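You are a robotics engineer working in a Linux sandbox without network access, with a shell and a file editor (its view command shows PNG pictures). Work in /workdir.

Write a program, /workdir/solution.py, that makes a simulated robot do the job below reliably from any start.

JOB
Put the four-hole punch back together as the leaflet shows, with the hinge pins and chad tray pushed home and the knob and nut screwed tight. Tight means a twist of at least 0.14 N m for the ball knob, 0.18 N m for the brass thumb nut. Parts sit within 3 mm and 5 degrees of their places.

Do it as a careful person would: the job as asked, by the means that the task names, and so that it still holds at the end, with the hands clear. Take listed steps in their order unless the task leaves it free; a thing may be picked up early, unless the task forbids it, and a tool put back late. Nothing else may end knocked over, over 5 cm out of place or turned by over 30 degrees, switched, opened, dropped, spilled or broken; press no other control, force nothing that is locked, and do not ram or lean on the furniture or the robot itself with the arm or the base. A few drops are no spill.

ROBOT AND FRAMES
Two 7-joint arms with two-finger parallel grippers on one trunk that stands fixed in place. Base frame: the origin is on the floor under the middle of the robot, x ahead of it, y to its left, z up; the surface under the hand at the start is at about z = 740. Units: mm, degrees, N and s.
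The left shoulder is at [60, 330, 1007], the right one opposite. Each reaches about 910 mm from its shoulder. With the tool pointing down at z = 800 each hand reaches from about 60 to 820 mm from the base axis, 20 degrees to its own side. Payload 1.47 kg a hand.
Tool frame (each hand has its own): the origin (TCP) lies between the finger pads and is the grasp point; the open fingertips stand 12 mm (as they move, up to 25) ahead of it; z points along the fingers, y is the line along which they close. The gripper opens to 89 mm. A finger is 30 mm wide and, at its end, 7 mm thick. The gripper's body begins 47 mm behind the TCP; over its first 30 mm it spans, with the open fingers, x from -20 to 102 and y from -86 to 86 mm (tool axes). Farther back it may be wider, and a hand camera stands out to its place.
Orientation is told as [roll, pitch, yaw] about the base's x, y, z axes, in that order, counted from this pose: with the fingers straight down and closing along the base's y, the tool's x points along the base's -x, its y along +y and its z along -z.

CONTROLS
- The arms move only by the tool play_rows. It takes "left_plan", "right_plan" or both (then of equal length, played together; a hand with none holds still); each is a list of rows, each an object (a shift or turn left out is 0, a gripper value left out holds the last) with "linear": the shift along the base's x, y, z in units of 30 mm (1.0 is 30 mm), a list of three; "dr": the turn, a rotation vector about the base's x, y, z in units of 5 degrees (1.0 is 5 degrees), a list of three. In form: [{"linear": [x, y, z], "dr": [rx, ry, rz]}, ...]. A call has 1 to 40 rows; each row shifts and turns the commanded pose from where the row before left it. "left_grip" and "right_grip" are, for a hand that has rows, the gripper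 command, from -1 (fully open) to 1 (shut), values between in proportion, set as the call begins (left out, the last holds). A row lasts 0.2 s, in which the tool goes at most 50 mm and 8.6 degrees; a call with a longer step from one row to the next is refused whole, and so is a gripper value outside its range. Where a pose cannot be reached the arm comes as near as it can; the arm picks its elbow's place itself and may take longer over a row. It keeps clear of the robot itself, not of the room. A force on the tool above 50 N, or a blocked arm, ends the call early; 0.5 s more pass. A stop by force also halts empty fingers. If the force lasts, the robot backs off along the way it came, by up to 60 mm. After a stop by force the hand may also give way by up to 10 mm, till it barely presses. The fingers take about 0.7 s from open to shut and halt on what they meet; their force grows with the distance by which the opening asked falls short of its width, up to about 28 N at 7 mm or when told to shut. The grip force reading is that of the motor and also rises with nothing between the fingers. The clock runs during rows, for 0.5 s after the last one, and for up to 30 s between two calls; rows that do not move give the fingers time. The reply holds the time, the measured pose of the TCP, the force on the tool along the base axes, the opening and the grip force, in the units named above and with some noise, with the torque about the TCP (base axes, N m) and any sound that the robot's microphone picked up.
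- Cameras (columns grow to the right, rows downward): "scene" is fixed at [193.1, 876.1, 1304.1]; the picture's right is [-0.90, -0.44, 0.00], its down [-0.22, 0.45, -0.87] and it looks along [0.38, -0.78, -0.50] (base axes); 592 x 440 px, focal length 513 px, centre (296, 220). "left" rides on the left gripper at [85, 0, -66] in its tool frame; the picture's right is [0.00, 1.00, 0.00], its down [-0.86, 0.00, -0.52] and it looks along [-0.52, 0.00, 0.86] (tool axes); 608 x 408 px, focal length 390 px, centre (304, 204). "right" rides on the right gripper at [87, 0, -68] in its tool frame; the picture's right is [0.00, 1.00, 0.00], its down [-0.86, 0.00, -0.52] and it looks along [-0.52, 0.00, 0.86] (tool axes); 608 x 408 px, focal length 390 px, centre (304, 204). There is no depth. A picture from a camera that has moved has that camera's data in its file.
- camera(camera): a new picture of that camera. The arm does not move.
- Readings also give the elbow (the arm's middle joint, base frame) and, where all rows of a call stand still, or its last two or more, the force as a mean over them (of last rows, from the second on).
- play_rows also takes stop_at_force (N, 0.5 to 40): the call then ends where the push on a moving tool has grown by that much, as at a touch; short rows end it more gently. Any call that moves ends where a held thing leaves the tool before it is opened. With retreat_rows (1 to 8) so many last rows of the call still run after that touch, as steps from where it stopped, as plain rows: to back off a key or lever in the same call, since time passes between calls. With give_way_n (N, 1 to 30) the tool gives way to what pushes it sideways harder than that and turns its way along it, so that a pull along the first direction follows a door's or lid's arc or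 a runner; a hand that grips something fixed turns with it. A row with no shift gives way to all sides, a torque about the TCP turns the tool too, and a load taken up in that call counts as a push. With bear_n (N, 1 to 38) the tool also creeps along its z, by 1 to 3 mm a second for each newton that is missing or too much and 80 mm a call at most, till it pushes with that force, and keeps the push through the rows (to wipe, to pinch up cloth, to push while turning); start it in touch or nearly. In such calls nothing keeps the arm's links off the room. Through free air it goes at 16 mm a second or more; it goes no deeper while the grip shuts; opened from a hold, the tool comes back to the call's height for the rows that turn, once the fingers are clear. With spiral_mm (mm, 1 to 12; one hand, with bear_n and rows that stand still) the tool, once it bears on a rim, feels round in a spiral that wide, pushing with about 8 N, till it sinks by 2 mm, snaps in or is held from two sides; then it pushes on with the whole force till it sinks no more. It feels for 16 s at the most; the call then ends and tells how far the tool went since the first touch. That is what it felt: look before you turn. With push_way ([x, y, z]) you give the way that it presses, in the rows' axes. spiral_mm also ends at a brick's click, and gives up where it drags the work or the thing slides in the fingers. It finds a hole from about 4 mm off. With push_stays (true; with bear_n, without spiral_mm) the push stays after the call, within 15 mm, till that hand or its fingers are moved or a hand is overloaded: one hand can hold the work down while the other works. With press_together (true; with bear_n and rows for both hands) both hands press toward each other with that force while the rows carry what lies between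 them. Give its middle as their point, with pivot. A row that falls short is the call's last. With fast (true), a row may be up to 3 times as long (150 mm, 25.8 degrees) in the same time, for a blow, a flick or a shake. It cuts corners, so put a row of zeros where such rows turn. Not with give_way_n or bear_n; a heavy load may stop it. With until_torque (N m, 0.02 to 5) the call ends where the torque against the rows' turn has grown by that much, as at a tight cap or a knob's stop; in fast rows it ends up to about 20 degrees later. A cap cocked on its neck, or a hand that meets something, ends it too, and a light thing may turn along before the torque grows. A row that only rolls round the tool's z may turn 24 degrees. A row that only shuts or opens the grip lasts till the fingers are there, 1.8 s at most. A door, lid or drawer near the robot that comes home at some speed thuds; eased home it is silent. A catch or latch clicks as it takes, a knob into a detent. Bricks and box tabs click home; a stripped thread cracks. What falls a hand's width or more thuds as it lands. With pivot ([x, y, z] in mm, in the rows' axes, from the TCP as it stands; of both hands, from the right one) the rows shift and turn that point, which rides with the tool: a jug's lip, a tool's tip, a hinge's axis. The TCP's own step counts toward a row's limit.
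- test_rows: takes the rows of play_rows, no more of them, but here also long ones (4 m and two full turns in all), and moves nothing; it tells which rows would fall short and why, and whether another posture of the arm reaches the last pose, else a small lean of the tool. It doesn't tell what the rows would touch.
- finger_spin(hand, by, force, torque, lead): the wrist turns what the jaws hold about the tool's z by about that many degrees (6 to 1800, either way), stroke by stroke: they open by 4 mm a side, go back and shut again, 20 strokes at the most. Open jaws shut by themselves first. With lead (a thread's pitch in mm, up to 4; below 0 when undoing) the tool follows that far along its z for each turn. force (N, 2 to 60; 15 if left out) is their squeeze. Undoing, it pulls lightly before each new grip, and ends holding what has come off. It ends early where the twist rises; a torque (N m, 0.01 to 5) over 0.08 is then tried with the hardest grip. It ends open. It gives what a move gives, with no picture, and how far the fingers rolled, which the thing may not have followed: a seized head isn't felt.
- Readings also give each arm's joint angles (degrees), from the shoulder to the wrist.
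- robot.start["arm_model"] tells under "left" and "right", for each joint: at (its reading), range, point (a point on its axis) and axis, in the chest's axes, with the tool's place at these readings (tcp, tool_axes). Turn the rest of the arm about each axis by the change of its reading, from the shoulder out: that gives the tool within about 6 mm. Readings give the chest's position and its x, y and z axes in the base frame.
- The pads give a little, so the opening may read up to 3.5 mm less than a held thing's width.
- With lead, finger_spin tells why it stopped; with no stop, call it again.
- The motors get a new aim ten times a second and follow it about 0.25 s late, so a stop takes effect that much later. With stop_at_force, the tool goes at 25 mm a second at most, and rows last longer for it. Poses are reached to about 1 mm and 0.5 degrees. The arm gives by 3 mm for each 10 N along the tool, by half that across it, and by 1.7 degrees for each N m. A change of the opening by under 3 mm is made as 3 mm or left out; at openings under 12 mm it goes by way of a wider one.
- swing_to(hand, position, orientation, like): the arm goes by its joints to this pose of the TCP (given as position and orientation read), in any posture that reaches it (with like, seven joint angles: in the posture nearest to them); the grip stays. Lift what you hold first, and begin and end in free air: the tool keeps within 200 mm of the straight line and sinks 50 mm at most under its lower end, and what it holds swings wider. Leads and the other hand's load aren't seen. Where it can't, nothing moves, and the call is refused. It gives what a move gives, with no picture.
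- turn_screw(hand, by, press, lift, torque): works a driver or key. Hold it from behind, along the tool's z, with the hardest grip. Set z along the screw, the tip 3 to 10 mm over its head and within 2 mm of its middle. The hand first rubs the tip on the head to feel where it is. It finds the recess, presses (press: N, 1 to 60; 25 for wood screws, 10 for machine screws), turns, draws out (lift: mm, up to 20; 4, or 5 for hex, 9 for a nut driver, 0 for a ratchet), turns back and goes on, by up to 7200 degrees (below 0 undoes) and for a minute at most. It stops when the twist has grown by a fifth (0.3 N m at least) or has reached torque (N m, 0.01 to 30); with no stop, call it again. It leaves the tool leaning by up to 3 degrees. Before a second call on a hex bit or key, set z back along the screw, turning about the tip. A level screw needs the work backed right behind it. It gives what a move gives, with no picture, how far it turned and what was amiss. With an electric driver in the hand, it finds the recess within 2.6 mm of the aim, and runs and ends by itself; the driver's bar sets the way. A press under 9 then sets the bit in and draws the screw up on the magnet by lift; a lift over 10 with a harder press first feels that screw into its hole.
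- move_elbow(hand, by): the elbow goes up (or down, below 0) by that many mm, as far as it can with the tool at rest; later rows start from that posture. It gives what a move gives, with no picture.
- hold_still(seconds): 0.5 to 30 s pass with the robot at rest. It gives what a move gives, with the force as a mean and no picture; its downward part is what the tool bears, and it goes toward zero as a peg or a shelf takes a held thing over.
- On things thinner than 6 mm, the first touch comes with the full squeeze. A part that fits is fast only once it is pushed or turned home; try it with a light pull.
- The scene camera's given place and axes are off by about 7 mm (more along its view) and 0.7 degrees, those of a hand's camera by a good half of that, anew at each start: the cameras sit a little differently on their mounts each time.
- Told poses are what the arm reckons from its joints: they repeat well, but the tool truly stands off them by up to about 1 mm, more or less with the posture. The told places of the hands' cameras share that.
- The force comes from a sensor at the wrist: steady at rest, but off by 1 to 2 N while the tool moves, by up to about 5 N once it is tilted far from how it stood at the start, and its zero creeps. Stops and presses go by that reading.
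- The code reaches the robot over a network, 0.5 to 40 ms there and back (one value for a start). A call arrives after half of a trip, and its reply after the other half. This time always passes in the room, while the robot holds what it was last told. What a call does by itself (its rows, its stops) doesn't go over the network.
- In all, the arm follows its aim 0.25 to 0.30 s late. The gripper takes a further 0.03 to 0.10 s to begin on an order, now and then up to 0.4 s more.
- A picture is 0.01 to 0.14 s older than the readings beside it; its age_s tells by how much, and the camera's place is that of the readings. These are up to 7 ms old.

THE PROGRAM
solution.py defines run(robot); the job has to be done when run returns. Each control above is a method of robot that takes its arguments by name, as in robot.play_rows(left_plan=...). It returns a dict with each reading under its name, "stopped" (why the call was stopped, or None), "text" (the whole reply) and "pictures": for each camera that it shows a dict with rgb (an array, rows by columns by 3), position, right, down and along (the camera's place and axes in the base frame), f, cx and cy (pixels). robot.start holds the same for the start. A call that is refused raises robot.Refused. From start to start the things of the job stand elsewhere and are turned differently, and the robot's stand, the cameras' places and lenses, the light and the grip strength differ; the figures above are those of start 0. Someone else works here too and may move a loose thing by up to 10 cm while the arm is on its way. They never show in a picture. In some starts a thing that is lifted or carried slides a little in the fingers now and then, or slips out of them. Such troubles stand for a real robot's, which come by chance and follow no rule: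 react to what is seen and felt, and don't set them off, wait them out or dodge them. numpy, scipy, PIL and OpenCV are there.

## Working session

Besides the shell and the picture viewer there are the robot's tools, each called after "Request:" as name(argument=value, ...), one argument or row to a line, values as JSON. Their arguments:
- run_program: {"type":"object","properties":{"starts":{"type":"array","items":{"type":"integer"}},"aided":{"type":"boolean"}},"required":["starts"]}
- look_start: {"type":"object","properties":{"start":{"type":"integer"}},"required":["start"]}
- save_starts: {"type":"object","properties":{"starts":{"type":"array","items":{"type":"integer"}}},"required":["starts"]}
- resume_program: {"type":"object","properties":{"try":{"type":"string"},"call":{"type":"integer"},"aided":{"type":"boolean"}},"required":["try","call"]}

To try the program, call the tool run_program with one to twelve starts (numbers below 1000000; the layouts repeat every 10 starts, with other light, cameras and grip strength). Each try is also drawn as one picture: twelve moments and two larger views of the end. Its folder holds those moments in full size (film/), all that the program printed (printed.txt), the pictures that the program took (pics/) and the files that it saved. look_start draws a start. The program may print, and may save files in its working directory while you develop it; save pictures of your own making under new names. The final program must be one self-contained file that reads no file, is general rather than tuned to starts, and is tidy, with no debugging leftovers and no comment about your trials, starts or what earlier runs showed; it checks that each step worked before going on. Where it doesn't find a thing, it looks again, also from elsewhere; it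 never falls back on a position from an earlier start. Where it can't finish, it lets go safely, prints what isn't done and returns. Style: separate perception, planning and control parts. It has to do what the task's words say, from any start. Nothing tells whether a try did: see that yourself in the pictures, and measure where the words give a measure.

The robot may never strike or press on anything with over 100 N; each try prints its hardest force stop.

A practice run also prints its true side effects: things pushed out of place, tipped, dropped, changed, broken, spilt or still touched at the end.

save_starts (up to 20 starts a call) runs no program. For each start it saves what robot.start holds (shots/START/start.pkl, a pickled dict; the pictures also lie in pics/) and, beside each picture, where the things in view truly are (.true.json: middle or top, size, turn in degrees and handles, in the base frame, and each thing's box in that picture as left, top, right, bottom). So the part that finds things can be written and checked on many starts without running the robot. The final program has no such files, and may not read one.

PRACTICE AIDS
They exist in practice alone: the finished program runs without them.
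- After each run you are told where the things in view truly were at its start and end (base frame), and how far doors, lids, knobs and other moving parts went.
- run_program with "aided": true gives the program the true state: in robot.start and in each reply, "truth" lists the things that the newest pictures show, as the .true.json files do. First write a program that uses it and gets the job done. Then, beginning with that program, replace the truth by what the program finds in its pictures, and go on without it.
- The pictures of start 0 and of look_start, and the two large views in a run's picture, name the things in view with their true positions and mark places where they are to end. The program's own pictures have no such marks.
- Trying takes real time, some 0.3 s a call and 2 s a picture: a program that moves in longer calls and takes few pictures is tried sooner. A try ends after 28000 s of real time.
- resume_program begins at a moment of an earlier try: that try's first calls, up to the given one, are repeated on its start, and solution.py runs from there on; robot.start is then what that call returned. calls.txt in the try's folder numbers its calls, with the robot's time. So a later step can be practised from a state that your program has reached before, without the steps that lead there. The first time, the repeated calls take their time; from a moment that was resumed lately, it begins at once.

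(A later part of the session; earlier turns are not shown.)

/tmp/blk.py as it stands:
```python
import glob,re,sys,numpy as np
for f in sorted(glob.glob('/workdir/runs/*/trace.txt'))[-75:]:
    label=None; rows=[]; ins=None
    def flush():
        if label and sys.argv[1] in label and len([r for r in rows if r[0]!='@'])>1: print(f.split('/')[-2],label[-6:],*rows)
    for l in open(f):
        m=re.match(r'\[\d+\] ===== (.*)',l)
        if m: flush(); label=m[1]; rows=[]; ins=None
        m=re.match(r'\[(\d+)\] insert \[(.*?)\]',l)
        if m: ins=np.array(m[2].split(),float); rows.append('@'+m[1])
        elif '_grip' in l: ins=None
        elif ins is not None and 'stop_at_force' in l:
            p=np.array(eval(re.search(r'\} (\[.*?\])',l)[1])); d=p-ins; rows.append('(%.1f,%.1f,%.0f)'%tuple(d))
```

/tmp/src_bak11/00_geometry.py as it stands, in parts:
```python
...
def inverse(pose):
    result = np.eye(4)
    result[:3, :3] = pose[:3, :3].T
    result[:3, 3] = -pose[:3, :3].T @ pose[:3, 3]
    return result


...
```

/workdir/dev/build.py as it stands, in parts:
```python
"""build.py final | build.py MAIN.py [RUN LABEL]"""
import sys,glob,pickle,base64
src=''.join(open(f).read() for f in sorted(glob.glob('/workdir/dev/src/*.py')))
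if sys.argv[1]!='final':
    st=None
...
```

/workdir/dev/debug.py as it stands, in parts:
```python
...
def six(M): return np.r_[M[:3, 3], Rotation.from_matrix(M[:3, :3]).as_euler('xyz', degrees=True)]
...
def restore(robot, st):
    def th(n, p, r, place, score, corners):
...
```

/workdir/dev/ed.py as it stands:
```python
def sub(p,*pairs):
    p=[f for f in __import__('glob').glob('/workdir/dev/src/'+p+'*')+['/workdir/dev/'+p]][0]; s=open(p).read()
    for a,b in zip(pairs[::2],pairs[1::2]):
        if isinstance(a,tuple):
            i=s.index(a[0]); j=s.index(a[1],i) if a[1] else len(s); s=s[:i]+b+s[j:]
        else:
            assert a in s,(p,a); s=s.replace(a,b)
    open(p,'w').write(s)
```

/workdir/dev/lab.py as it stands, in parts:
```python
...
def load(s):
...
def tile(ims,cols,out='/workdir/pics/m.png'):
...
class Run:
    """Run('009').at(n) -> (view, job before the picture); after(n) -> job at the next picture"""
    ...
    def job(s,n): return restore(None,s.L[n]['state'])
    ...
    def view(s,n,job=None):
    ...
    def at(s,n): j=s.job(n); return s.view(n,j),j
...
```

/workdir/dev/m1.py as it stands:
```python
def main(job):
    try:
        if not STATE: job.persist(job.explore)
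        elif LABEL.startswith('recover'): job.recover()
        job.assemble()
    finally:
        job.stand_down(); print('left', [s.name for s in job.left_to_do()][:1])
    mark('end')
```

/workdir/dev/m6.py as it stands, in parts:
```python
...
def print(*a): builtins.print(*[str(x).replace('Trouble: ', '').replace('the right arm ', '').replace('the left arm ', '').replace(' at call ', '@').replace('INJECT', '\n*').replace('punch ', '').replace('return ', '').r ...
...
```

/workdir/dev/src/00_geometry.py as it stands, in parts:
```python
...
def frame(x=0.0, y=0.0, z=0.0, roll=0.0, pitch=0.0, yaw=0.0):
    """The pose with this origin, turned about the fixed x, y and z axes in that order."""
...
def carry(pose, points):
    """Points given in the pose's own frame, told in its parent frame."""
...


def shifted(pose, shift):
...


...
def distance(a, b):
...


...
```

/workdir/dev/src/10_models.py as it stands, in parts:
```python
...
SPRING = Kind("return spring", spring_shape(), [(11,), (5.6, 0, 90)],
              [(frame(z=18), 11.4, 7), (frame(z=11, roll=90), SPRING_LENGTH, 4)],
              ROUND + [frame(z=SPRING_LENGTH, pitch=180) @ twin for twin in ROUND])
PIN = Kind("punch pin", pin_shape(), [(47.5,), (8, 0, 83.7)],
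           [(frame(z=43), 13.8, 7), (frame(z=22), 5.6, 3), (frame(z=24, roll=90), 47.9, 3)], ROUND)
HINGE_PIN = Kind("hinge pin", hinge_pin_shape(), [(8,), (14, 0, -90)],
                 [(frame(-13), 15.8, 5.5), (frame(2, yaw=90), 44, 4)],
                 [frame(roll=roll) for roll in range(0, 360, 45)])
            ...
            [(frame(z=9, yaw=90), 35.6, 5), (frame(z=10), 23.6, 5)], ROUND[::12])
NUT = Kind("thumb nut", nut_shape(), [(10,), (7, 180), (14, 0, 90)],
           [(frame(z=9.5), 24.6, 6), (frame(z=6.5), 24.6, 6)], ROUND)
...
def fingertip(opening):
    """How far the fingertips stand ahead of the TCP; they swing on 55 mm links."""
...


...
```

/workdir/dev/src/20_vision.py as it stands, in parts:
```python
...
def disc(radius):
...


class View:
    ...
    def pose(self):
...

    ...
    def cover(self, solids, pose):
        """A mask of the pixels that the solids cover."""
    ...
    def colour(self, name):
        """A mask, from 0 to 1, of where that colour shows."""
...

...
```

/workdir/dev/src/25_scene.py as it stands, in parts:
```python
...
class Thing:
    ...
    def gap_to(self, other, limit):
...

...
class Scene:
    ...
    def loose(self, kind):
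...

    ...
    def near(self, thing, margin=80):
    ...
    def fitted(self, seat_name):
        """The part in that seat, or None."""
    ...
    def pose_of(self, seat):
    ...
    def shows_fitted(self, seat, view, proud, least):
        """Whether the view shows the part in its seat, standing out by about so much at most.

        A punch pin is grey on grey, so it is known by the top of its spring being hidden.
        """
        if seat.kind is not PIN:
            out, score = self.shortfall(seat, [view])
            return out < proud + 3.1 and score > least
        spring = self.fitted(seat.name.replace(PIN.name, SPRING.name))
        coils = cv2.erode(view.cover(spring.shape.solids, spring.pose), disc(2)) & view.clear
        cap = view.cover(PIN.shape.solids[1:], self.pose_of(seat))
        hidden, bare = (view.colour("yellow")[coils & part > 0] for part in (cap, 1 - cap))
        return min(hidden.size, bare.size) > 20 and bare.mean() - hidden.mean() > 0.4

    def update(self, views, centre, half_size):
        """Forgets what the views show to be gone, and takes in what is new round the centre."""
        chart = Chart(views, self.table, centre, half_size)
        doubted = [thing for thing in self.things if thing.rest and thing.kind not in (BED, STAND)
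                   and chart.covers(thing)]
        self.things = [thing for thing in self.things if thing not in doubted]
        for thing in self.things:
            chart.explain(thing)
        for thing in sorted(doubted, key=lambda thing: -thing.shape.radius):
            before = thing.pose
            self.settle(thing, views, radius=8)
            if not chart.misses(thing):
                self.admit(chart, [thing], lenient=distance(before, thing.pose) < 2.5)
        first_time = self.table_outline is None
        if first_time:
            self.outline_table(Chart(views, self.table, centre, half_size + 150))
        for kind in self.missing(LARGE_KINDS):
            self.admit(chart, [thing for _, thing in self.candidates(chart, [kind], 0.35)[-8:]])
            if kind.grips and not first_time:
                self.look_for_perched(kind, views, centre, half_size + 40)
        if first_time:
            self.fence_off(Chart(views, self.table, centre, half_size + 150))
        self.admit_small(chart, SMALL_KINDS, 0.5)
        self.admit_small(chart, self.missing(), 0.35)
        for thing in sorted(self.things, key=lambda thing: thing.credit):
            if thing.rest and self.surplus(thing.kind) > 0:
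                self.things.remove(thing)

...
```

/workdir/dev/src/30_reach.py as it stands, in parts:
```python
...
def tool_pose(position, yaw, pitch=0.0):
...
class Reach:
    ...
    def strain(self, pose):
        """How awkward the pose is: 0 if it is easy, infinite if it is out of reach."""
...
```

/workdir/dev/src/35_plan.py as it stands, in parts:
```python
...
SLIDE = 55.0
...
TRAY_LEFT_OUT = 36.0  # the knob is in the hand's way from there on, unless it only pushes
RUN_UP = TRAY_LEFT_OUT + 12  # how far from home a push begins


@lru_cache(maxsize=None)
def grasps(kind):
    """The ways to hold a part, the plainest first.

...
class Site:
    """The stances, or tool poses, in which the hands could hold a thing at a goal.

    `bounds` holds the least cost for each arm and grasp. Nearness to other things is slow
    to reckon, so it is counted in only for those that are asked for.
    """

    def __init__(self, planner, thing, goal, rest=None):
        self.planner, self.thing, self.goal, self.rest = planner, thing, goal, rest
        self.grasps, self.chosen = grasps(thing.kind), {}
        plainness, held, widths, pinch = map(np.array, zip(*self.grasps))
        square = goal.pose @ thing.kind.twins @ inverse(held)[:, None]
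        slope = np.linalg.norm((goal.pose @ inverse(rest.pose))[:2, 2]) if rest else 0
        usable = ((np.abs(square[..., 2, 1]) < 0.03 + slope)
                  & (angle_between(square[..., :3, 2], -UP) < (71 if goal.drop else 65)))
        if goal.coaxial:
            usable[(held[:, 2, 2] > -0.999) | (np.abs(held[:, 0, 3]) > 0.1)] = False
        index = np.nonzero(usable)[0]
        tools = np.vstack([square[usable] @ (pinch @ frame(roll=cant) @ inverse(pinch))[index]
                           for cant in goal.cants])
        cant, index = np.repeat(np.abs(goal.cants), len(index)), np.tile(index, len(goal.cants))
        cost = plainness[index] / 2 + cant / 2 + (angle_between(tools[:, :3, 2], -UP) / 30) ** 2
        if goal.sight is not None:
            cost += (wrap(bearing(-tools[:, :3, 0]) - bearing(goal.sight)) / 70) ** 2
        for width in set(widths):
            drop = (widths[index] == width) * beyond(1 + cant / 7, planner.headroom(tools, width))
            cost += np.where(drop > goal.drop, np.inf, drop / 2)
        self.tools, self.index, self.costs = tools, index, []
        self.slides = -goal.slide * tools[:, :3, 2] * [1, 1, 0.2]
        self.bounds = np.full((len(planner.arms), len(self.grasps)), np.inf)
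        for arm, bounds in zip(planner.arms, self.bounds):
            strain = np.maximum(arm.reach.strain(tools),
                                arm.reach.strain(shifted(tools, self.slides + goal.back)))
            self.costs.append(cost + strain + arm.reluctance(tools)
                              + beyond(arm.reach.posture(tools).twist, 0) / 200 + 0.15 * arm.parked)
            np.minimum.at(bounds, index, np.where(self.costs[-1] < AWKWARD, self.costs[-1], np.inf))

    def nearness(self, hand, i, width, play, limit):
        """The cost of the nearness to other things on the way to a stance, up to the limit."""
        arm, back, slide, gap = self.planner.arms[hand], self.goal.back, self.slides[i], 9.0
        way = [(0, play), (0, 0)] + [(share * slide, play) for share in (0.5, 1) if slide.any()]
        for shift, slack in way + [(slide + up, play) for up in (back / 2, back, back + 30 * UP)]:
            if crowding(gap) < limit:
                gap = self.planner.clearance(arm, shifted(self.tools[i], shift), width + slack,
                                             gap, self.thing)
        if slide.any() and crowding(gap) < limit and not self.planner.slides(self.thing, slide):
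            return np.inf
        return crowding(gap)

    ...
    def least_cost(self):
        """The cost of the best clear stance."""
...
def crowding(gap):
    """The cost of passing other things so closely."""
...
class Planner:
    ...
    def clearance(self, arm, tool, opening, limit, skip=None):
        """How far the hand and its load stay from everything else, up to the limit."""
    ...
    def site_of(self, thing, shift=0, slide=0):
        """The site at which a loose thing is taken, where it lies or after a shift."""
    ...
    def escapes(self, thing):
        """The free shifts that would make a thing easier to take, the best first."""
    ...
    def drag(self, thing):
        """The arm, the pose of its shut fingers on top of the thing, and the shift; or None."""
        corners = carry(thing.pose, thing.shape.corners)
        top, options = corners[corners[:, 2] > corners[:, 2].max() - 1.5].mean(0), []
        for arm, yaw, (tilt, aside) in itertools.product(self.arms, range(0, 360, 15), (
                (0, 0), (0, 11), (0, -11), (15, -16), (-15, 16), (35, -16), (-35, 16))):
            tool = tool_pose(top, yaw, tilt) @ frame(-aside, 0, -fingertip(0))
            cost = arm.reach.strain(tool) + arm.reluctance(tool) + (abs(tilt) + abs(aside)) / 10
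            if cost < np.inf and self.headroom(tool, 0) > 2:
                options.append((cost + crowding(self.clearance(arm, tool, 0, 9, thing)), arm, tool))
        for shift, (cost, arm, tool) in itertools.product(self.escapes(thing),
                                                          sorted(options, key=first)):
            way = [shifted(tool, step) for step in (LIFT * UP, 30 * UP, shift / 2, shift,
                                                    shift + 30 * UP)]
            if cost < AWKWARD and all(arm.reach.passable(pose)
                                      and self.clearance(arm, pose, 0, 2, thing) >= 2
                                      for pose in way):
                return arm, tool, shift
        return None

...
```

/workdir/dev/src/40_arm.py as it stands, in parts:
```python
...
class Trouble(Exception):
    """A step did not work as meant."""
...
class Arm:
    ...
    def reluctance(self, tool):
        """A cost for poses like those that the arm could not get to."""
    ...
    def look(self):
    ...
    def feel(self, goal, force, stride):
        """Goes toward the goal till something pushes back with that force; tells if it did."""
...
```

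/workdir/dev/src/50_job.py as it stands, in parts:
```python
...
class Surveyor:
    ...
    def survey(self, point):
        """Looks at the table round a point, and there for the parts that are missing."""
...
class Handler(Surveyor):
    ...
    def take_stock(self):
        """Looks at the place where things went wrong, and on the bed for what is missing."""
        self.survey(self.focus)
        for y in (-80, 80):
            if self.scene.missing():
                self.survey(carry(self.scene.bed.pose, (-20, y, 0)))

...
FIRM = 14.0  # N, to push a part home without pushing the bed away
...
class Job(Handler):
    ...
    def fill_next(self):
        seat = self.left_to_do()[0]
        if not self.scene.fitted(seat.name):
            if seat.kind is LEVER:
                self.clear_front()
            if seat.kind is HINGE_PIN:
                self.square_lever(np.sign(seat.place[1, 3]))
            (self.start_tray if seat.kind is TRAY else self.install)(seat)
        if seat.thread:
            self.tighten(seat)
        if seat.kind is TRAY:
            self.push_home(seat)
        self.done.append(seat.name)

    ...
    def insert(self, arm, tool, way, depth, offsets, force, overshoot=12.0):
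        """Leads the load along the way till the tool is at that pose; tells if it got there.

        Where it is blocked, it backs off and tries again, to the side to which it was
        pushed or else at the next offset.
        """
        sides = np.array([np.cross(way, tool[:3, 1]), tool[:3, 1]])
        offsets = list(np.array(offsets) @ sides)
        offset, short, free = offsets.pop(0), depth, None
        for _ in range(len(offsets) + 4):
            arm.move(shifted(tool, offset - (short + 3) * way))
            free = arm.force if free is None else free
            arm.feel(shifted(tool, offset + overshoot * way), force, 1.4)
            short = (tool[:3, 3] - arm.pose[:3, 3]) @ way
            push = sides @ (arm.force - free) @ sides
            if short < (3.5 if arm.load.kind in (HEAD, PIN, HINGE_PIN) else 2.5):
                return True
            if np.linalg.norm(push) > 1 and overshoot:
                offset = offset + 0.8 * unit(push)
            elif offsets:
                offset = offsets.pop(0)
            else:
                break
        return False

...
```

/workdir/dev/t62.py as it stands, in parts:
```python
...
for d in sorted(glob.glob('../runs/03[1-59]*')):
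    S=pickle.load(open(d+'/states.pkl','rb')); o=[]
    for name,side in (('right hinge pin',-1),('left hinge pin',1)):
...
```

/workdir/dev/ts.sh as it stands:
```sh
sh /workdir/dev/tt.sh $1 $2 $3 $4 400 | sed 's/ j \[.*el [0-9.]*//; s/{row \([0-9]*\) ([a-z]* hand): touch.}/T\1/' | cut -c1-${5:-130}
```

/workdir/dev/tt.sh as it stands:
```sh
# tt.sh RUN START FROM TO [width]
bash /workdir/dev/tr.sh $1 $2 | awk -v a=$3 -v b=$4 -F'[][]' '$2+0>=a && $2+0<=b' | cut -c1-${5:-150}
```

```bash
cd /workdir/dev; python /tmp/blk.py "punch head" | cut -c1-330 | tail -22; grep -v "play_r" /workdir/runs/048_start199/trace.txt | awk -F'[][]' '$2>=135 && $2<=530' | cut -c1-170
```

```text
040_start156 head 2 @113 (-0.3,0.5,16) (-0.4,0.2,0)
040_start156 head 3 @143 (0.2,-0.4,16) (2.8,0.0,17) (-0.4,0.0,-0)
040_start156 head 4 @171 (-0.1,0.0,16) (2.6,0.2,18) (-0.7,-0.2,2)
040_start159 head 1 @84 (0.2,-0.1,16) (2.4,0.4,17) (-0.2,-0.1,-0)
040_start159 head 3 @189 (0.1,0.1,15) (0.6,0.2,16) (0.6,-0.1,16) (0.3,-0.1,-0)
040_start159 head 4 @251 (-0.1,0.2,15) (0.6,0.2,16) (0.2,-0.2,16) (-0.3,-0.4,0)
043_start163 head 1 @83 (-0.1,0.0,14) (0.5,0.1,16) (0.1,0.3,15) (-0.5,0.1,-0)
043_start163 head 3 @139 (-0.5,0.2,15) (0.1,0.4,17) (-0.6,-0.1,0)
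043_start167 head 1 @83 (-0.1,0.0,16) (-0.4,-0.3,0)
043_start167 head 4 @175 (-0.2,0.1,15) (0.4,0.1,17) (-0.0,-0.0,15) (-0.6,0.0,1)
043_start168 head 3 @135 (0.5,0.1,16) (0.2,0.2,0)
045_start170 head 1 @83 (0.6,0.4,15) (1.0,0.0,16) (1.0,-0.2,-0)
046_start182 head 2 @108 (0.4,0.7,15) (1.4,0.8,17) (0.7,0.4,0)
046_start184 head 2 @108 (-0.1,0.3,15) (0.5,0.4,16) (0.6,0.2,16) (-0.3,0.1,0)
046_start187 head 2 @109 (-0.1,0.3,16) (0.9,0.2,16) (-0.3,0.4,1)
046_start187 head 4 @177 (0.1,-0.2,15) (0.8,0.0,16) (0.7,-0.2,16) (0.4,-0.3,0)
046_start188 head 2 @109 (0.5,0.4,16) (0.2,0.2,0)
048_start190 head 4 @159 (0.5,0.2,16) (1.2,-0.3,17) (0.3,0.1,0)
048_start192 head 2 @108 (0.4,0.3,14) (1.2,0.5,16) (0.6,-0.1,0)
048_start196 head 1 @84 (-0.7,-0.0,16) (-0.8,0.4,15) (1.9,1.0,17) (-0.8,-0.0,1)
048_start199 head 4 @159 (0.7,-0.0,15) (1.3,0.1,16) (0.4,-0.3,10) (0.2,-0.1,8) (-0.2,0.2,5) (-0.8,0.4,4) @175 (2.4,1.7,14) (1.0,1.6,12) (0.5,1.8,9) (-1.4,1.9,9) (-2.9,1.5,9) (-3.8,2.2,8) @191 (2.0,1.0,18) (1.7,-1.4,17) (-0.8,-0.5,17) (-1.1,1.5,18) @203 (3.0,-0.1,17) (-1.9,0.5,17)
048_start199 head 4 @313 (1.0,-0.3,19) (1.6,-0.7,19) (-0.2,-0.7,19) @323 (0.9,-0.3,19) (0.7,0.6,19) (0.8,-1.8,19) @333 (2.5,-0.2,19) (1.3,-1.9,19) (-0.3,-2.0,19) (-0.1,0.8,19) @345 (3.1,-0.4,19) (-1.7,-0.4,18)
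[138] shortfall punch head 3 [0.   0.68]
[138] ===== punch head 4
[142] pick punch head [ 479.8  -470.41  751.46] right 6.0 [  0.  -10.   94.4] [  0.   -10.    -5.18] [ 6.63  0.   29.9 ]
[147] confirms punch head [ 0.87  0.83  0.    0.    0.   -0.48] 0.76 True
[156] held [ 0.02  0.04 -0.23] [-0.01  0.12  0.03] 0.72
[159] held [-0.01 -0.   -0.02] [-0.01  0.    0.03] 0.75
[159] refit [-0.76  0.23 -0.1   0.    0.   -0.04] 0.61
[159] insert [ 532.41 -120.18  795.45] [ -0.04 -10.12  -5.16]
[175] held [ 1.52  0.37 10.81] [-0.02 -2.44  0.03] 0.38
[175] refit [0.95 0.01 0.02 0.   0.   0.06] 0.57
[175] insert [ 534.58 -120.71  806.29] [-0.06 -7.68 -5.07]
[191] held [ 1.23 -0.16  1.55] [-0.03  2.94  0.05] 0.75
[191] refit [-0.75 -0.05 -0.01  0.    0.   -0.01] 0.31
[191] insert [ 532.63 -120.39  808.13] [ -0.1  -10.62  -5.02]
[203] held [-0.04 -0.01 -0.05] [-0.01 -0.03  0.06] 0.75
[203] refit [-0.08  0.01  0.    0.    0.   -0.03] 0.37
[203] insert [ 532.6  -120.35  808.07] [ -0.12 -10.6   -4.99]
[208] TROUBLE
[208] ===== recover 208
[211] TROUBLE
[211] ===== recover 211
[222] update 7s bed(526,-240)0/0.24 stan(713,-246)0/0.73 tray(303,-471)0/0.59 pin(405,-162)0/0.48 nut(416,-450)0/0.75 pin(299,-145)0/0.53 knob(345,-289)0/0.72 pin(661,217
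[222] look_for punch head False [(0.0, [464.0, 4.0, 750.0], 2, 0), (-0.04, [463.0, 4.0, 751.0], 0, 0)]
[225] 368.5 move_e r 0 {'hand': 'right', 'by': 81.38} [331.3, -478.9, 1050.4] [0.1, 0.0, -59.8] F [0.2, 0.1, 0.0] M [-0.01, 0.03, 0.0] w 0.0 22.8 j [6, -38, 133, -133] el
[235] look_for punch head True [(0.14, [460.0, 4.0, 755.0], 2, 6), (0.14, [460.0, 4.0, 755.0], 2, 7)]
[235] ===== punch head 4
[235] stopover 10s 0
[235] pick punch head [460.4    4.22 754.86] left 24.8 [  6.96 -32.43 106.77] [-0. 60. 90.] [-5.26 16.4  24.57]
[241] confirms punch head [ 1.2   0.16  0.78 -0.07  0.71 -0.03] 0.57 True
[249] held [-0.16  0.09  1.16] [ 0.01 -0.11 -0.  ] 0.71
[256] pick punch head [500.   240.   751.46] left 5.5 [-0.  0.  0.] [ 0.    0.   -5.18] [-3.5   0.   31.88]
[260] confirms punch head [ 0.13 -1.54  0.    0.    0.   -0.12] 0.69 True
[267] TROUBLE
[267] ===== recover 267
[277] update 2s bed(526,-240)0/0.19 stan(713,-246)0/0.73 tray(303,-471)0/0.59 pin(405,-162)0/0.48 nut(416,-450)0/0.75 pin(299,-145)0/0.53 knob(345,-289)0/0.72 pin(661,217
[277] ===== punch head 4
[277] stopover 17s 0
[277] pick punch head [462.81 184.08 751.46] left 9.7 [ 0.    0.   63.44] [  0.   0. 135.] [ 0.   16.4  27.47]
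[281] confirms punch head [-0.29  0.62  0.    0.    0.    0.22] 0.67 True
[289] held [-0.04  0.1  -0.91] [ 0.06  0.3  -0.06] 0.7
[295] 512.3 move_e l 0 {'hand': 'left', 'by': 52.49} [520.1, 118.8, 821.2] [-0.2, -0.2, 135.0] F [0.0, 0.2, -0.1] M [-0.04, -0.03, 0.0] w 39.5 0.0 j [-111, -26, 118, -38]
[298] pick punch head [520.   120.   751.46] left 4.9 [  0. -10.  45.] [  0.   -10.    -5.18] [ 6.63  0.   29.9 ]
[302] confirms punch head [-0.29 -1.03  0.    0.    0.   -0.22] 0.69 True
[310] held [-0.09 -0.16 -1.41] [-0.01 -0.06  0.02] 0.68
[313] held [-0.   -0.03 -0.08] [-0.    0.13  0.01] 0.68
[313] refit [-0.71 -0.   -0.25  0.    0.   -0.09] 0.49
[313] insert [ 532.03 -120.17  794.17] [-0.02 -9.87 -5.24]
[323] held [-0.01  0.01 -0.06] [0.   0.05 0.01] 0.69
[323] refit [ 0.17  0.06  0.01  0.    0.   -0.04] 0.45
[323] insert [ 532.28 -120.15  794.11] [-0.01 -9.91 -5.28]
[333] held [-0.02  0.02 -0.01] [ 0.   -0.04  0.01] 0.69
[333] refit [ 0.06  0.09 -0.    0.    0.   -0.05] 0.46
[333] insert [ 532.46 -120.09  794.09] [-0.02 -9.87 -5.31]
[345] held [-0.04  0.02  0.03] [-0.   -0.16  0.02] 0.69
[345] refit [-0.13 -0.03  0.    0.    0.    0.03] 0.47
[345] insert [ 532.29 -120.12  794.11] [-0.02 -9.71 -5.26]
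[350] TROUBLE
[350] ===== recover 350
[354] held [-0.04  0.05 -0.04] [-0.   -0.17 -0.01] 0.64
[368] update 3s bed(526,-240)0/0.22 stan(713,-246)0/0.73 tray(303,-471)0/0.59 pin(405,-162)0/0.48 nut(416,-450)0/0.75 pin(299,-145)0/0.53 knob(345,-289)0/0.72 pin(661,217
[368] ===== punch head 4
[368] stopover 9s None
[374] pick punch head [501.17  39.85 751.46] right 9.4 [  0.   -10.     0.06] [  0.   -10.    -5.18] [ 6.63  0.   29.9 ]
[378] confirms punch head [-1.17  0.15  0.    0.    0.    0.  ] 0.78 True
[386] held [ 0.02  0.09 -0.13] [-0.01  0.14  0.01] 0.69
[389] held [-0.01 -0.04  0.01] [-0.02  0.    0.03] 0.73
[389] refit [1.66 1.11 0.56 0.   0.   0.66] 0.3
[389] TROUBLE
[389] ===== recover 389
[394] held [-0.02  0.07  0.11] [-0.    0.05 -0.02] 0.66
[401] 686.9 move_e l 0 {'hand': 'left', 'by': 82.87} [330.1, 479.7, 1050.3] [0.2, 0.2, 60.1] F [-0.1, -0.2, 0.2] M [0.02, -0.03, -0.01] w 88.4 0.1 j [-172, 38, 133, -132]
[410] update 3s bed(526,-240)0/0.23 stan(713,-246)0/0.73 tray(303,-471)0/0.59 pin(405,-162)0/0.48 nut(416,-450)0/0.75 pin(299,-145)0/0.53 knob(345,-289)0/0.72 pin(661,217
[410] ===== punch head 4
[410] stopover 7s None
[414] pick punch head [501.87  40.5  751.46] left 8.8 [  0.   -10.    29.94] [  0.   -10.    -5.18] [ 6.63  0.   29.9 ]
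[418] confirms punch head [ 0.79  0.48 -0.    0.    0.    0.14] 0.73 True
[425] TROUBLE
[425] ===== recover 425
[437] update 3s bed(523,-239)0/0.62 stan(713,-246)0/0.73 tray(303,-471)0/0.59 nut(416,-450)0/0.75 pin(661,217)0/0.61 spri(654,251)0/0.71 pin(731,123)0/0.56 rack(588,81)0/
[437] look_for return spring False [(-0.31, [368.0, 18.0, 748.0], 1, 0), (-0.34, [661.0, -74.0, 744.0], 1, 0)]
[455] update 3s bed(523,-239)0/0.60 stan(713,-246)0/0.73 tray(303,-471)0/0.59 pin(661,217)0/0.61 spri(654,251)0/0.71 pin(731,123)0/0.56 rack(588,81)0/0.82 pin(659,75)0/0.
[455] look_for punch head False [(-0.0, [443.0, -182.0, 751.0], 1, 0), (-0.03, [443.0, -182.0, 751.0], 0, 0)]
[464] look_for punch head True [(0.24, [444.0, -183.0, 756.0], 1, 11), (0.24, [444.0, -183.0, 756.0], 1, 11)]
[464] look_for return spring False [(-0.34, [624.0, -219.0, 749.0], 0, 0), (-0.35, [626.0, -250.0, 744.0], 1, 0)]
[473] update 2s bed(523,-239)0/0.57 stan(713,-246)0/0.73 tray(303,-471)0/0.59 pin(661,217)0/0.61 spri(654,251)0/0.71 pin(731,123)0/0.56 rack(588,81)0/0.82 pin(659,75)0/0.
[473] look_for return spring False [(-0.33, [647.0, -43.0, 744.0], 1, 0), (-0.34, [647.0, -40.0, 749.0], 0, 0)]
[473] ===== punch head 4
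[473] stopover 23s 4
[473] pick punch head [ 443.74 -183.36  755.82] left 34.4 [-12.79 -29.36  45.45] [ 0. 60. 90.] [6.66 0.   1.08]
[477] 859.6 move_e l 0 {'hand': 'left', 'by': 68.95} [329.4, 480.2, 1049.0] [0.0, -0.1, 59.9] F [-0.4, -0.2, 0.3] M [0.02, -0.08, -0.02] w 32.0 0.1 j [-174, 38, 133, -133
[480] confirms punch head [ 0.09  0.97  0.19 -0.    0.   -0.02] 0.73 True
[488] held [-0.03 -0.02  0.56] [0.01 0.07 0.03] 0.64
[492] stopover 22s 0
[492] pick punch head [320.   -58.5  763.71] right 18.2 [  0.  60. -90.] [  0. -30.   0.] [16.66  0.   24.74]
[498] confirms punch head [ 0.   -1.05  0.66 -1.04  0.    0.  ] 0.69 True
[506] held [0.01 0.01 0.21] [-0.03 -0.1  -0.  ] 0.57
[514] pick punch head [500.   240.   751.46] right 9.5 [  0. -10.   0.] [ -0.   -10.    -4.35] [ 6.63  0.   29.9 ]
[518] confirms punch head [-0.69  0.24  0.    0.    0.   -0.18] 0.69 True
[527] held [1.26 0.03 1.32] [-0.01  4.08  0.02] 0.74
[530] held [-0.   -0.02 -0.01] [-0.02  0.05  0.05] 0.74
[530] refit [-0.02  0.74 -0.09  0.    0.   -0.1 ] 0.65
[530] insert [ 526.99 -118.53  796.83] [ -0.04 -14.33  -4.37]
```

```bash
cd /workdir/dev; grep -v "play_r\|move_e\|update" /workdir/runs/048_start199/trace.txt | awk -F'[][]' '$2>=616 && $2<=1215' | grep -v "look_for.*False" | cut -c1-130; sh ts.sh 048 199 1058 1062 150
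```

```text
[616] shortfall return spring 3 [-1.    0.49]
[616] ===== return spring 4
[766] stopover 9s 1
[766] pick return spring [ 497.71 -622.94  744.02] right 17.1 [   0.     -0.   -137.19] [-0.  0. -0.] [  0.   -11.    20.92]
[770] confirms return spring [ 0.    0.38 -1.44 -1.27  0.    0.  ] 0.63 True
[779] held [-0.02  0.06 -0.79] [ 0.  0. -0.] 0.62
[783] stopover 7s 0
[783] pick return spring [340.   120.   744.02] right 14.3 [  0.  60. -90.] [  0. -30.   0.] [-4.5   0.   36.61]
[787] confirms return spring [ -0.64  -2.29  -0.66 -12.    -0.82   0.  ] 0.73 True
[795] held [0.01 0.45 0.23] [-0.01  0.    0.  ] 0.27
[803] pick return spring [520.   160.   749.46] right 1.8 [ 0.  0. 30.] [ 0.    0.   10.65] [ 0.    0.   35.87]
[807] confirms return spring [-3.02 -0.18  0.    0.    0.    0.  ] 0.64 True
[815] held [0.02 0.49 0.3 ] [0.   0.01 0.  ] 0.44
[818] held [ 0.    0.35 -0.18] [-0.02  0.    0.  ] 0.43
[818] refit [ 0.06  1.09 -0.17  0.    0.   -0.16] 0.62
[818] insert [ 527.85 -118.77  820.66] [-0.01  0.19 10.47]
[823] shortfall return spring 4 [2.5  0.46]
[823] ===== punch pin 1
[823] stopover 6s None
[827] pick punch pin [730.67 123.63 762.41] right 10.2 [   0.   30. -135.] [  0.    30.   -50.11] [-21.5    0.    55.16]
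[831] confirms punch pin [-0.75 -0.78  0.    0.    0.    0.  ] 0.52 True
[840] held [-6.01  0.25 -5.78] [  0.01 -11.27   0.01] 0.49
[840] TROUBLE
[840] ===== recover 840
[844] held [-0.02  0.06  0.08] [-0. -0. -0.] 0.28
[859] ===== punch pin 1
[859] stopover 9s None
[865] pick punch pin [650.35   9.58 762.41] right 8.9 [ -0. -10. -60.] [  0.   -10.   -35.11] [ 1.47  0.   60.27]
[869] confirms punch pin [-0.29 -0.14  0.    0.    0.    0.  ] 0.42 True
[877] held [-0.   -0.01  0.09] [-0.03 -0.02  0.  ] 0.41
[880] held [-0.07 -0.03 -0.14] [-0.04 -0.1   0.01] 0.44
[880] refit [ 0.78  0.7   0.02  0.    0.   -0.  ] 0.63
[880] insert [ 502.98 -352.45  828.49] [ -0.07  -9.78 -35.11]
[885] ===== punch pin 2
[885] stopover 6s None
[889] pick punch pin [657.95  75.84 762.41] right 5.8 [  0. -10.  15.] [  0.   -10.   -33.16] [ 7.47  0.   60.27]
[893] confirms punch pin [-0.42  0.17  0.    0.    0.    0.  ] 0.46 True
[900] TROUBLE
[900] ===== recover 900
[911] ===== punch pin 2
[911] stopover 6s None
[917] pick punch pin [657.74  75.83 762.41] right 6.1 [  0. -10.  15.] [  0.   -10.   -33.16] [ 7.47  0.   60.27]
[921] confirms punch pin [-0.67 -0.04  0.    0.    0.    0.  ] 0.43 True
[929] held [-0.02  0.58 -0.22] [-0.05 -0.01  0.01] 0.36
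[932] held [-0.05 -0.13 -0.16] [-0.03 -0.06  0.01] 0.4
[932] refit [0.77 0.29 0.13 0.   0.   0.  ] 0.61
[932] insert [ 513.63 -278.55  829.4 ] [ -0.09  -9.93 -32.19]
[937] ===== punch pin 3
[943] pick punch pin [661.52 217.43 762.41] left 5.9 [  0. -10.   0.] [ -0.   -10.   -16.02] [ 7.47  0.   60.27]
[947] confirms punch pin [-0.33  0.51  0.    0.    0.    0.  ] 0.55 True
[955] held [-0.06  0.14  0.33] [-0.07 -0.09  0.01] 0.44
[958] held [0.02 0.09 0.12] [-0.07  0.02  0.01] 0.42
[958] refit [ 1.31  0.63  0.29  0.    0.   -0.01] 0.68
[958] insert [ 518.53 -199.09  830.05] [ -0.15  -9.93 -15.8 ]
[963] ===== punch pin 4
[967] pick punch pin [348.47 127.32 743.69] left 13.1 [ 0.   53.7  50.64] [ -0.   -30.    10.63] [ 8.    0.   55.16]
[971] confirms punch pin [-0.07  1.   -0.62  0.    0.   -0.  ] 0.51 True
[979] held [ 0.02  0.31 -0.06] [0.   0.03 0.  ] 0.35
[982] held [-0.06  0.16 -1.36] [-0.03 -0.05  0.02] 0.45
[982] refit [ 0.24  0.59  0.51  0.    0.   -0.09] 0.63
[982] insert [ 508.2  -122.58  820.34] [ -0.04 -29.88  10.79]
[987] ===== lever plate
[993] pick lever plate [376.74  31.04 749.76] right 4.2 [  0.     0.   -94.91] [  0.     0.   -94.35] [ 0.   32.1  31.88]
[997] confirms lever plate [-1.23 -1.24  0.    0.    0.   -0.12] 0.71 True
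[1005] held [ 0.21  0.23 -0.  ] [-0.18  0.22  0.09] 0.45
[1008] held [0.16 0.34 0.28] [-0.03 -0.01 -0.18] 0.47
[1008] refit [0. 0. 0. 0. 0. 0.] 0.64
[1008] insert [ 525.34 -239.91  851.2 ] [ -0.21  -0.01 -94.44]
[1015] shortfall lever plate [-0.5   0.52]
[1021] short lever plate -0.9
[1021] ===== right hinge pin
[1025] pick hinge pin [ 299.02 -145.92  746.36] right 5.7 [   0.      0.   -126.78] [ 0.    0.   85.65] [-24.     0.    19.45]
[1029] confirms hinge pin [0.24 0.46 0.   0.   0.   2.52] 0.57 True
[1037] held [-0.    0.04 -0.14] [ 0.01 -0.07  0.01] 0.46
[1040] held [0.02 0.   0.06] [ 0.01 -0.09  0.02] 0.41
[1040] refit [ 0.28  0.83 -0.26  0.    0.   -0.08] 0.68
[1040] insert [ 546.69 -415.84  852.52] [ 0.02  0.25 85.61]
[1046] shortfall right hinge pin [0.   0.59]
[1054] short lever plate -1.8
[1054] ===== left hinge pin
[1054] stopover 19s 0
[1054] pick hinge pin [ 390.05 -175.16  746.36] left 11.0 [ 0.    0.   39.64] [0. 0. 0.] [ 0.5   0.   19.45]
[1058] confirms hinge pin [1.66 0.92 0.   0.   0.   1.56] 0.67 True
[1061] TROUBLE
[1061] ===== recover 1061
[1082] short lever plate -2.0
[1082] ===== left hinge pin
[1082] stopover 25s 0
[1082] pick hinge pin [ 389.65 -174.32  746.36] left 12.7 [   0.      0.   -140.05] [ 0.  0. -0.] [-0.5  -0.   19.45]
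[1086] confirms hinge pin [ 1.1  -0.53  0.    0.    0.    1.61] 0.63 True
[1089] TROUBLE
[1089] ===== recover 1089
[1110] short lever plate -1.8
[1110] ===== left hinge pin
[1110] stopover 25s 0
[1110] pick hinge pin [ 389.7  -174.37  746.36] right 13.3 [   0.      0.   -140.32] [ 0.  0. -0.] [-0.5  -0.   19.45]
[1116] confirms hinge pin [-0.37  0.07  0.    0.    0.    1.93] 0.59 True
[1119] TROUBLE
[1119] ===== recover 1119
[1138] short lever plate -1.8
[1138] ===== left hinge pin
[1138] stopover 24s 0
[1138] pick hinge pin [ 389.67 -174.29  746.36] right 14.1 [ 0.   0.  40.2] [0. 0. 0.] [ 0.5   0.   19.45]
[1144] confirms hinge pin [0.55 0.79 0.   0.   0.   0.55] 0.58 True
[1147] TROUBLE
[1147] ===== recover 1147
[1166] short lever plate -1.8
[1166] ===== left hinge pin
[1166] stopover 23s 0
[1166] pick hinge pin [ 389.8  -174.52  746.36] left 15.0 [ 0.    0.   39.77] [0. 0. 0.] [ 0.5   0.   19.45]
[1170] confirms hinge pin [1.67 0.21 0.   0.   0.   1.43] 0.66 True
[1178] held [-0.02  0.14 -0.14] [-0.    0.01 -0.02] 0.63
[1189] pick hinge pin [492.    40.   746.36] right 3.7 [0. 0. 0.] [  0.     0.   -94.35] [-24.     0.    19.45]
[1193] confirms hinge pin [-0.53 -0.4   0.    0.    0.    0.32] 0.59 True
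[1201] held [-0.01  0.16  0.44] [-0.    0.04 -0.02] 0.38
[1204] held [-0.02  0.01  0.06] [-0.01  0.05 -0.03] 0.38
[1204] refit [-0.44  0.11 -0.3   0.    0.   -0.05] 0.48
[1204] insert [572.63 -67.79 852.37] [ -0.01   0.01 -94.44]
[1210] shortfall left hinge pin [1.5  0.54]
[1210] ===== ball knob
[1214] pick ball knob [ 345.18 -289.78  758.75] right 2.5 [  0.   0. -15.] [ 0.    0.   -4.35] [ 0.    0.   40.48]
[1058] confirms hinge pin [1.66 0.92 0. 0. 0. 1.56] 0.67 True
[1060] 1868.2 l 6 [389.6,-175.1,796.0] [0.2,0.0,41.1] F [-0.5,-0.3,0.2] w 32.0 0.1 
[1061] 1870.0 l 7 {5} [389.5,-176.0,777.2] [-0.3,-0.1,41.0] F [-2.0,0.5,1.1] w 31.7 0.0 T7
[1061] TROUBLE
[1061] ===== recover 1061
[1062] 1871.3 l 4 [390.2,-175.5,796.1] [-0.1,0.0,41.1] F [-0.7,-0.3,0.2] w 32.0 0.1 
```

```bash
cd /workdir/dev; P=/workdir/runs/048_start199/pics; cat > /tmp/a.py <<'E'
from lab import *
R=Run('048_start199'); ims=[]
for n in (1058,1116,1170,1326):
    if n not in R.ns: n=min(R.ns,key=lambda k:abs(k-n))
    v,j=R.at(n); ims.append(np.ascontiguousarray((255*(v.rgb[::-1,::-1]/255.)**.75).astype(np.uint8)))
    print(n,j.scene.table,[(t['name'],t['centre']) for t in v.truth if 'hinge' in t['name'] or 'nut' in t['name']])
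tile(ims,2)
E
PYTHONPATH=$PYTHONPATH:. python /tmp/a.py; for n in 1089 1119 1147 1173; do sh ts.sh 048 199 $((n-1)) $n 150; done;  sh ts.sh 048 199 1031 1033 150
```

```text
1058 738.4637404881395 [('hinge pin', [549.0, -391.0, 832.0]), ('hinge pin', [390.0, -174.0, 747.0])]
1116 738.4637404881395 [('hinge pin', [549.0, -391.0, 832.0]), ('hinge pin', [390.0, -174.0, 747.0])]
1170 738.4637404881395 [('hinge pin', [549.0, -391.0, 832.0]), ('hinge pin', [390.0, -174.0, 747.0])]
1326 738.4637404881395 [('hinge pin', [549.0, -392.0, 832.0]), ('hinge pin', [572.0, -92.0, 832.0])]
[1088] 1940.7 l 6 [390.2,-176.3,796.3] [0.0,-0.1,-138.4] F [-0.7,-0.4,0.4] w 32.0 0.1 
[1089] 1942.4 l 7 {5} [389.6,-177.1,777.8] [0.3,-0.1,-138.4] F [-1.7,0.1,1.3] w 32.0 0.0 T6
[1089] TROUBLE
[1089] ===== recover 1089
[1118] 2016.0 r 6 [387.8,-175.4,796.1] [0.1,0.1,-138.5] F [0.8,1.1,0.4] w 31.2 0.1 
[1119] 2017.8 r 7 {5} [387.8,-176.1,777.0] [0.3,0.1,-138.6] F [-0.8,1.1,1.1] w 31.2 0.1 T6
[1119] TROUBLE
[1119] ===== recover 1119
[1146] 2086.2 r 6 [388.3,-174.0,796.4] [-0.1,0.1,40.6] F [1.0,1.3,0.2] w 32.5 0.0 
[1147] 2088.0 r 7 {5} [388.4,-173.2,777.0] [-0.3,0.0,40.6] F [-0.6,1.1,1.1] w 32.5 0.0 T6
[1147] TROUBLE
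[1147] ===== recover 1147
[1172] 2146.1 l 6 [389.9,-174.7,795.5] [0.1,-0.1,41.1] F [-1.1,-0.4,0.5] w 32.0 0.1 
[1173] 2147.8 l 6 {5} [390.1,-175.4,765.3] [0.0,-0.1,41.1] F [-0.8,-0.5,0.4] w 32.0 0.1 
[1031] 1797.9 r 8 [313.2,-123.3,795.8] [0.1,0.1,-124.0] F [0.7,1.3,0.5] w 32.0 0.2 
[1032] 1799.8 r 7 {5} [314.6,-125.1,766.3] [0.1,0.1,-124.5] F [0.7,1.1,0.4] w 32.0 0.1 
[1033] 1801.0 r 1 {g: 1.0} [314.4,-125.0,766.3] [0.1,0.1,-124.5] F [0.8,1.1,0.4] w 15.6 27.8 
```

View /workdir/pics/m.png

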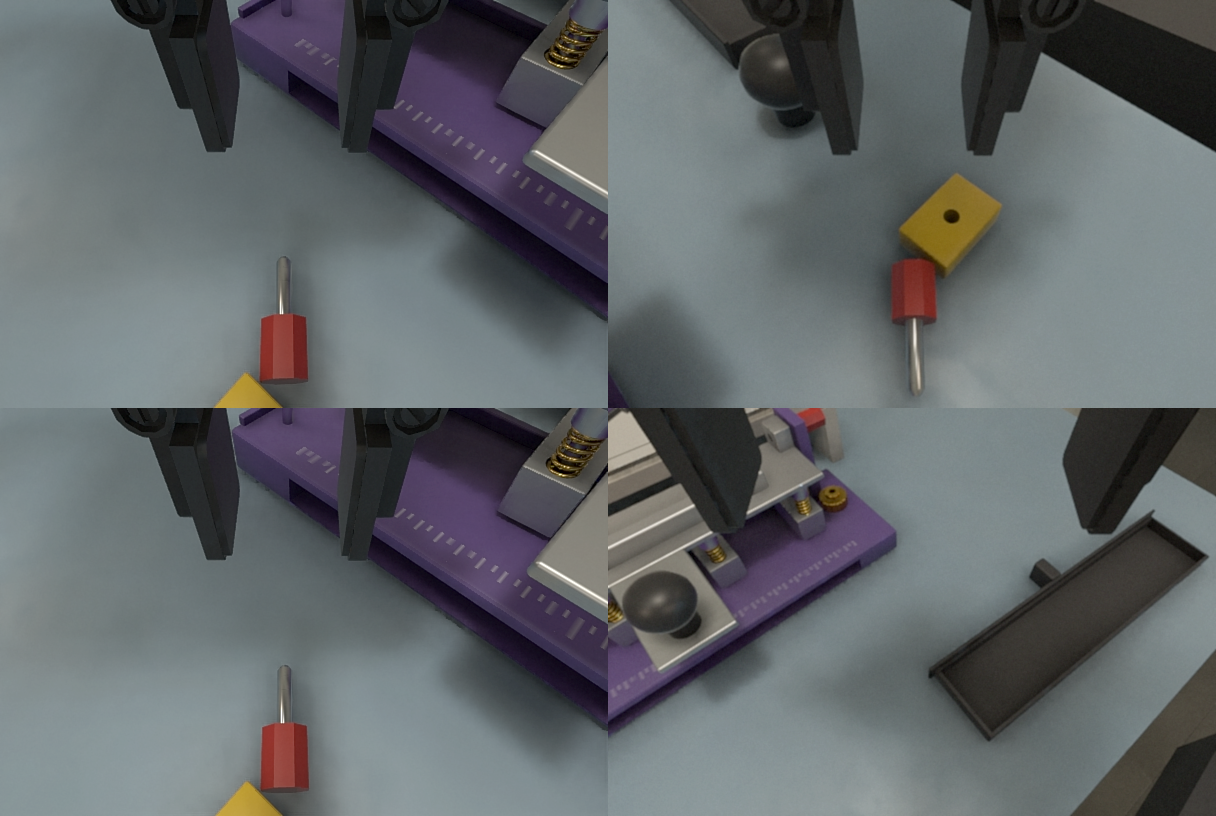

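```bash
cd /workdir/dev; grep "update\|look_for" /workdir/runs/048_start199/trace.txt | awk -F'[][]' '$2>=1060 && $2<=1110' | cut -c1-250; cat > /tmp/a.py <<'E'
from lab import *
R=Run('048_start199'); j=R.job(1338); 
S=pickle.load(open(R.dir+'/states.pkl','rb')); j=restore(None,S['thumb nut'])
for a in j.arms: a.setbacks=[]
sc,P=j.scene,j.planner; th=sc.loose(NUT)[0]; print(six(inverse(sc.bed.pose)@th.pose), th.kind.rests.index(th.rest),[(o.kind.name,round(th.gap_to(o,20),1)) for o in sc.near(th,10)])
t=time.time(); print(P.site_of(th).least_cost(), P.site_of(th,0,SLIDE).least_cost(),time.time()-t)
t=time.time(); E=P.escapes(th); print([ (e@sc.bed.pose[:3,:2]).round() for e in E],time.time()-t)
corners = carry(th.pose, th.shape.corners); top=corners[corners[:, 2] > corners[:, 2].max() - 1.5].mean(0)
arm=j.arms[0]
for tilt,aside in ((0,0),(0,11),(0,-11),(15,-16),(-15,16),(35,-16),(-35,16),(50,-16)):
    o=[]
    for yaw in range(0,360,30):
        tool = tool_pose(top, yaw, tilt) @ frame(-aside, 0, -fingertip(0))
        o.append('%4.1f%s'%(P.clearance(arm,tool,0,9,th),' ' if arm.reach.strain(tool)<np.inf else 'x'))
    print(tilt,aside,*o)
E
PYTHONPATH=$PYTHONPATH:. python /tmp/a.py
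```

```text
[1074] update 1s bed(523,-239)0/0.64 stan(713,-246)0/0.73 tray(303,-471)0/0.62 nut(416,-450)0/0.70 rack(587,82)0/0.85 pin(389,-174)0/0.40 knob(344,-289)0/0.65 stop(348,-188)0/0.63
[1101] update 1s bed(523,-239)0/0.64 stan(713,-246)0/0.73 tray(303,-471)0/0.62 nut(416,-450)0/0.70 rack(587,82)0/0.85 pin(389,-174)0/0.41 knob(344,-289)0/0.66 stop(348,-189)0/0.66Traceback (most recent call last):
  File "/tmp/a.py", line 5, in <module>
    sc,P=j.scene,j.planner; th=sc.loose(NUT)[0]; print(six(inverse(sc.bed.pose)@th.pose), th.kind.rests.index(th.rest),[(o.kind.name,round(th.gap_to(o,20),1)) for o in sc.near(th,10)])
                               ~~~~~~~~~~~~~^^^
IndexError: list index out of range
```

```bash
cd /workdir/dev; sed -i "s/^S=pickle.*$//; s/th=sc.loose(NUT)\[0\];/th=Thing(NUT,frame(520.75,-393.85,sc.table+26)@NUT.rests[1].pose,NUT.rests[1]); sc.things.append(th);/" /tmp/a.py; PYTHONPATH=$PYTHONPATH:. python /tmp/a.py
```

```text
[  14.54 -154.25   40.9   180.      0.      4.35] 1 [('bed', np.float64(-0.0)), ('leaflet stand', 20), ('punch head', np.float64(10.6)), ('punch pin', 20), ('lever plate', 20)]
inf inf 47.434845209121704
[array([-50.,   6.]), array([-48., -13.]), array([-25., -44.]), array([-39., -31.]), array([ -6., -50.]), array([-24.,  -8.]), array([-25.,   5.]), array([-16., -19.]), array([ 13., -48.]), array([ -5., -25.]), array([  8., -24.]), array([ 31., -39.])] 229.3873553276062
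0 0 -3.7  -3.3  -6.4  -8.2  -6.6  -5.9  -3.7  -3.3  -6.4  -8.2  -6.6  -5.9 
0 11 -5.1  -4.9  -7.3  -7.9  -3.6  -2.5  -1.5   0.4  -5.5  -1.8  -9.3  -7.2 
0 -11 -1.5   0.4  -5.5  -1.8  -9.3  -7.2  -5.1  -4.9  -7.3  -7.9  -3.6  -2.5 
15 -16 -2.3  -1.5  -4.9  -6.9  -7.1  -7.2  -5.1  -4.8  -6.3  -7.1  -6.8  -5.4 
-15 16 -5.1  -4.8  -6.3  -7.1  -6.8  -5.4  -2.3  -1.5  -4.9  -6.9  -7.1  -7.2 
35 -16 -5.1  -4.6  -7.4  -4.9  -1.6  -3.5  -4.9  -5.1  -4.7  -1.0  -5.7  -9.4 
-35 16 -4.9  -5.1  -4.7  -1.0  -5.7  -9.4  -5.1  -4.6  -7.4  -4.9  -1.6  -3.5 
50 -16 -5.1x -6.6  -7.9  -1.3  -1.3  -2.4  -4.5  -4.7  -1.8  -1.0  -1.3  -6.6 
```

```bash
cd /workdir/dev; cat > /tmp/e.py <<'E'
from ed import sub
sub('25',('''        spring = self.fitted(seat.name.replace(PIN.name, SPRING.name))
''','''    def update(self'''),'''        hidden, bare = self.coils_shown(seat, view)
        return bare - hidden > 0.4

    def coils_shown(self, seat, view):
        """How much of its spring shows behind a pin's cap, and below it; NaN if out of sight."""
        spring = self.fitted(seat.name.replace(PIN.name, SPRING.name))
        coils = cv2.erode(view.cover(spring.shape.solids, spring.pose), disc(2)) & view.clear
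        cap = view.cover(PIN.shape.solids[1:], self.pose_of(seat))
        parts = [view.colour("yellow")[coils & part > 0] for part in (cap, 1 - cap)]
        return [part.mean() if part.size > 20 else np.nan for part in parts]

''')
sub('50','''        if seat.kind is HINGE_PIN:
            arm.feel(shifted(arm.aim, 25 * way), FIRM, 1.4)
''','''        if seat.kind is PIN and self.scene.coils_shown(seat, arm.look())[1] < 0.2:
            raise Trouble(f"the {seat.name} has no spring under it")
        if seat.kind is HINGE_PIN:
            arm.feel(shifted(arm.aim, 25 * way), FIRM, 1.4)
''','''        self.survey(self.focus)
        for y''','''        self.survey(self.focus)
        if self.scene.bed.evidence < 0:
            self.survey(self.scene.bed.centre)
        for y''','range(len(offsets) + 4)','range(len(offsets) + 6)')
sub('35','''        for arm, yaw, (tilt, aside) in itertools.product(self.arms, range(0, 360, 15), (
                (0, 0), (0, 11), (0, -11), (15, -16), (-15, 16), (35, -16), (-35, 16))):
            tool = tool_pose(top, yaw, tilt) @ frame(-aside, 0, -fingertip(0))
            cost = arm.reach.strain(tool) + arm.reluctance(tool) + (abs(tilt) + abs(aside)) / 10
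''','''        for arm, yaw, (tilt, x, y) in itertools.product(self.arms, range(0, 360, 15), DRAG_HOLDS):
            tool = tool_pose(top, yaw, tilt) @ frame(-x, -y, -fingertip(0))
            cost = arm.reach.strain(tool) + arm.reluctance(tool) + np.abs([tilt, x, 4 * y]).sum() / 10
''','''RUN_UP = TRAY_LEFT_OUT + 12  # how far from home a push begins
''','''RUN_UP = TRAY_LEFT_OUT + 12  # how far from home a push begins

# For dragging a part: the hand's tilt, and the point of the shut fingers' tips that bears on it.
DRAG_HOLDS = ([(0, x, y) for x in (0, 11, -11) for y in (0, 6, -6)]
              + [(15, -16, 0), (-15, 16, 0), (35, -16, 0), (-35, 16, 0)])
''','''        way = [(0, play), (0, 0)] + [(share''','''        way = [(0, play), (0, 0)] + [(share''',
'''            if crowding(gap) < limit:
                gap = self.planner.clearance(arm, shifted(self.tools[i], shift), width + slack,
                                             gap, self.thing)
''','''            if crowding(gap) < limit:
                gap = self.planner.clearance(arm, shifted(self.tools[i], shift), width + slack,
                                             gap + self.caution, self.thing) - self.caution
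''','''        self.grasps, self.chosen = grasps(thing.kind), {}
''','''        self.grasps, self.chosen = grasps(thing.kind), {}
        self.caution = bool(rest) * sum(distance(pose, goal.pose) < 40
                                        for arm in planner.arms for pose in arm.setbacks)
''','''    to reckon, so it is counted in only for those that are asked for.
''','''    to reckon, so it is counted in only for those that are asked for. Each setback at a place
    on the table makes the hands keep another millimetre away from things there.
''')
E
PYTHONPATH=. python /tmp/e.py; grep -n -A3 "^def distance" src/00*; python build.py m1.py 048_start199 "recover 1319"
```

```text
81:def distance(a, b):
82-    return float(np.linalg.norm(a[:3, 3] - b[:3, 3]))
83-
84-
resume at call 1319
```

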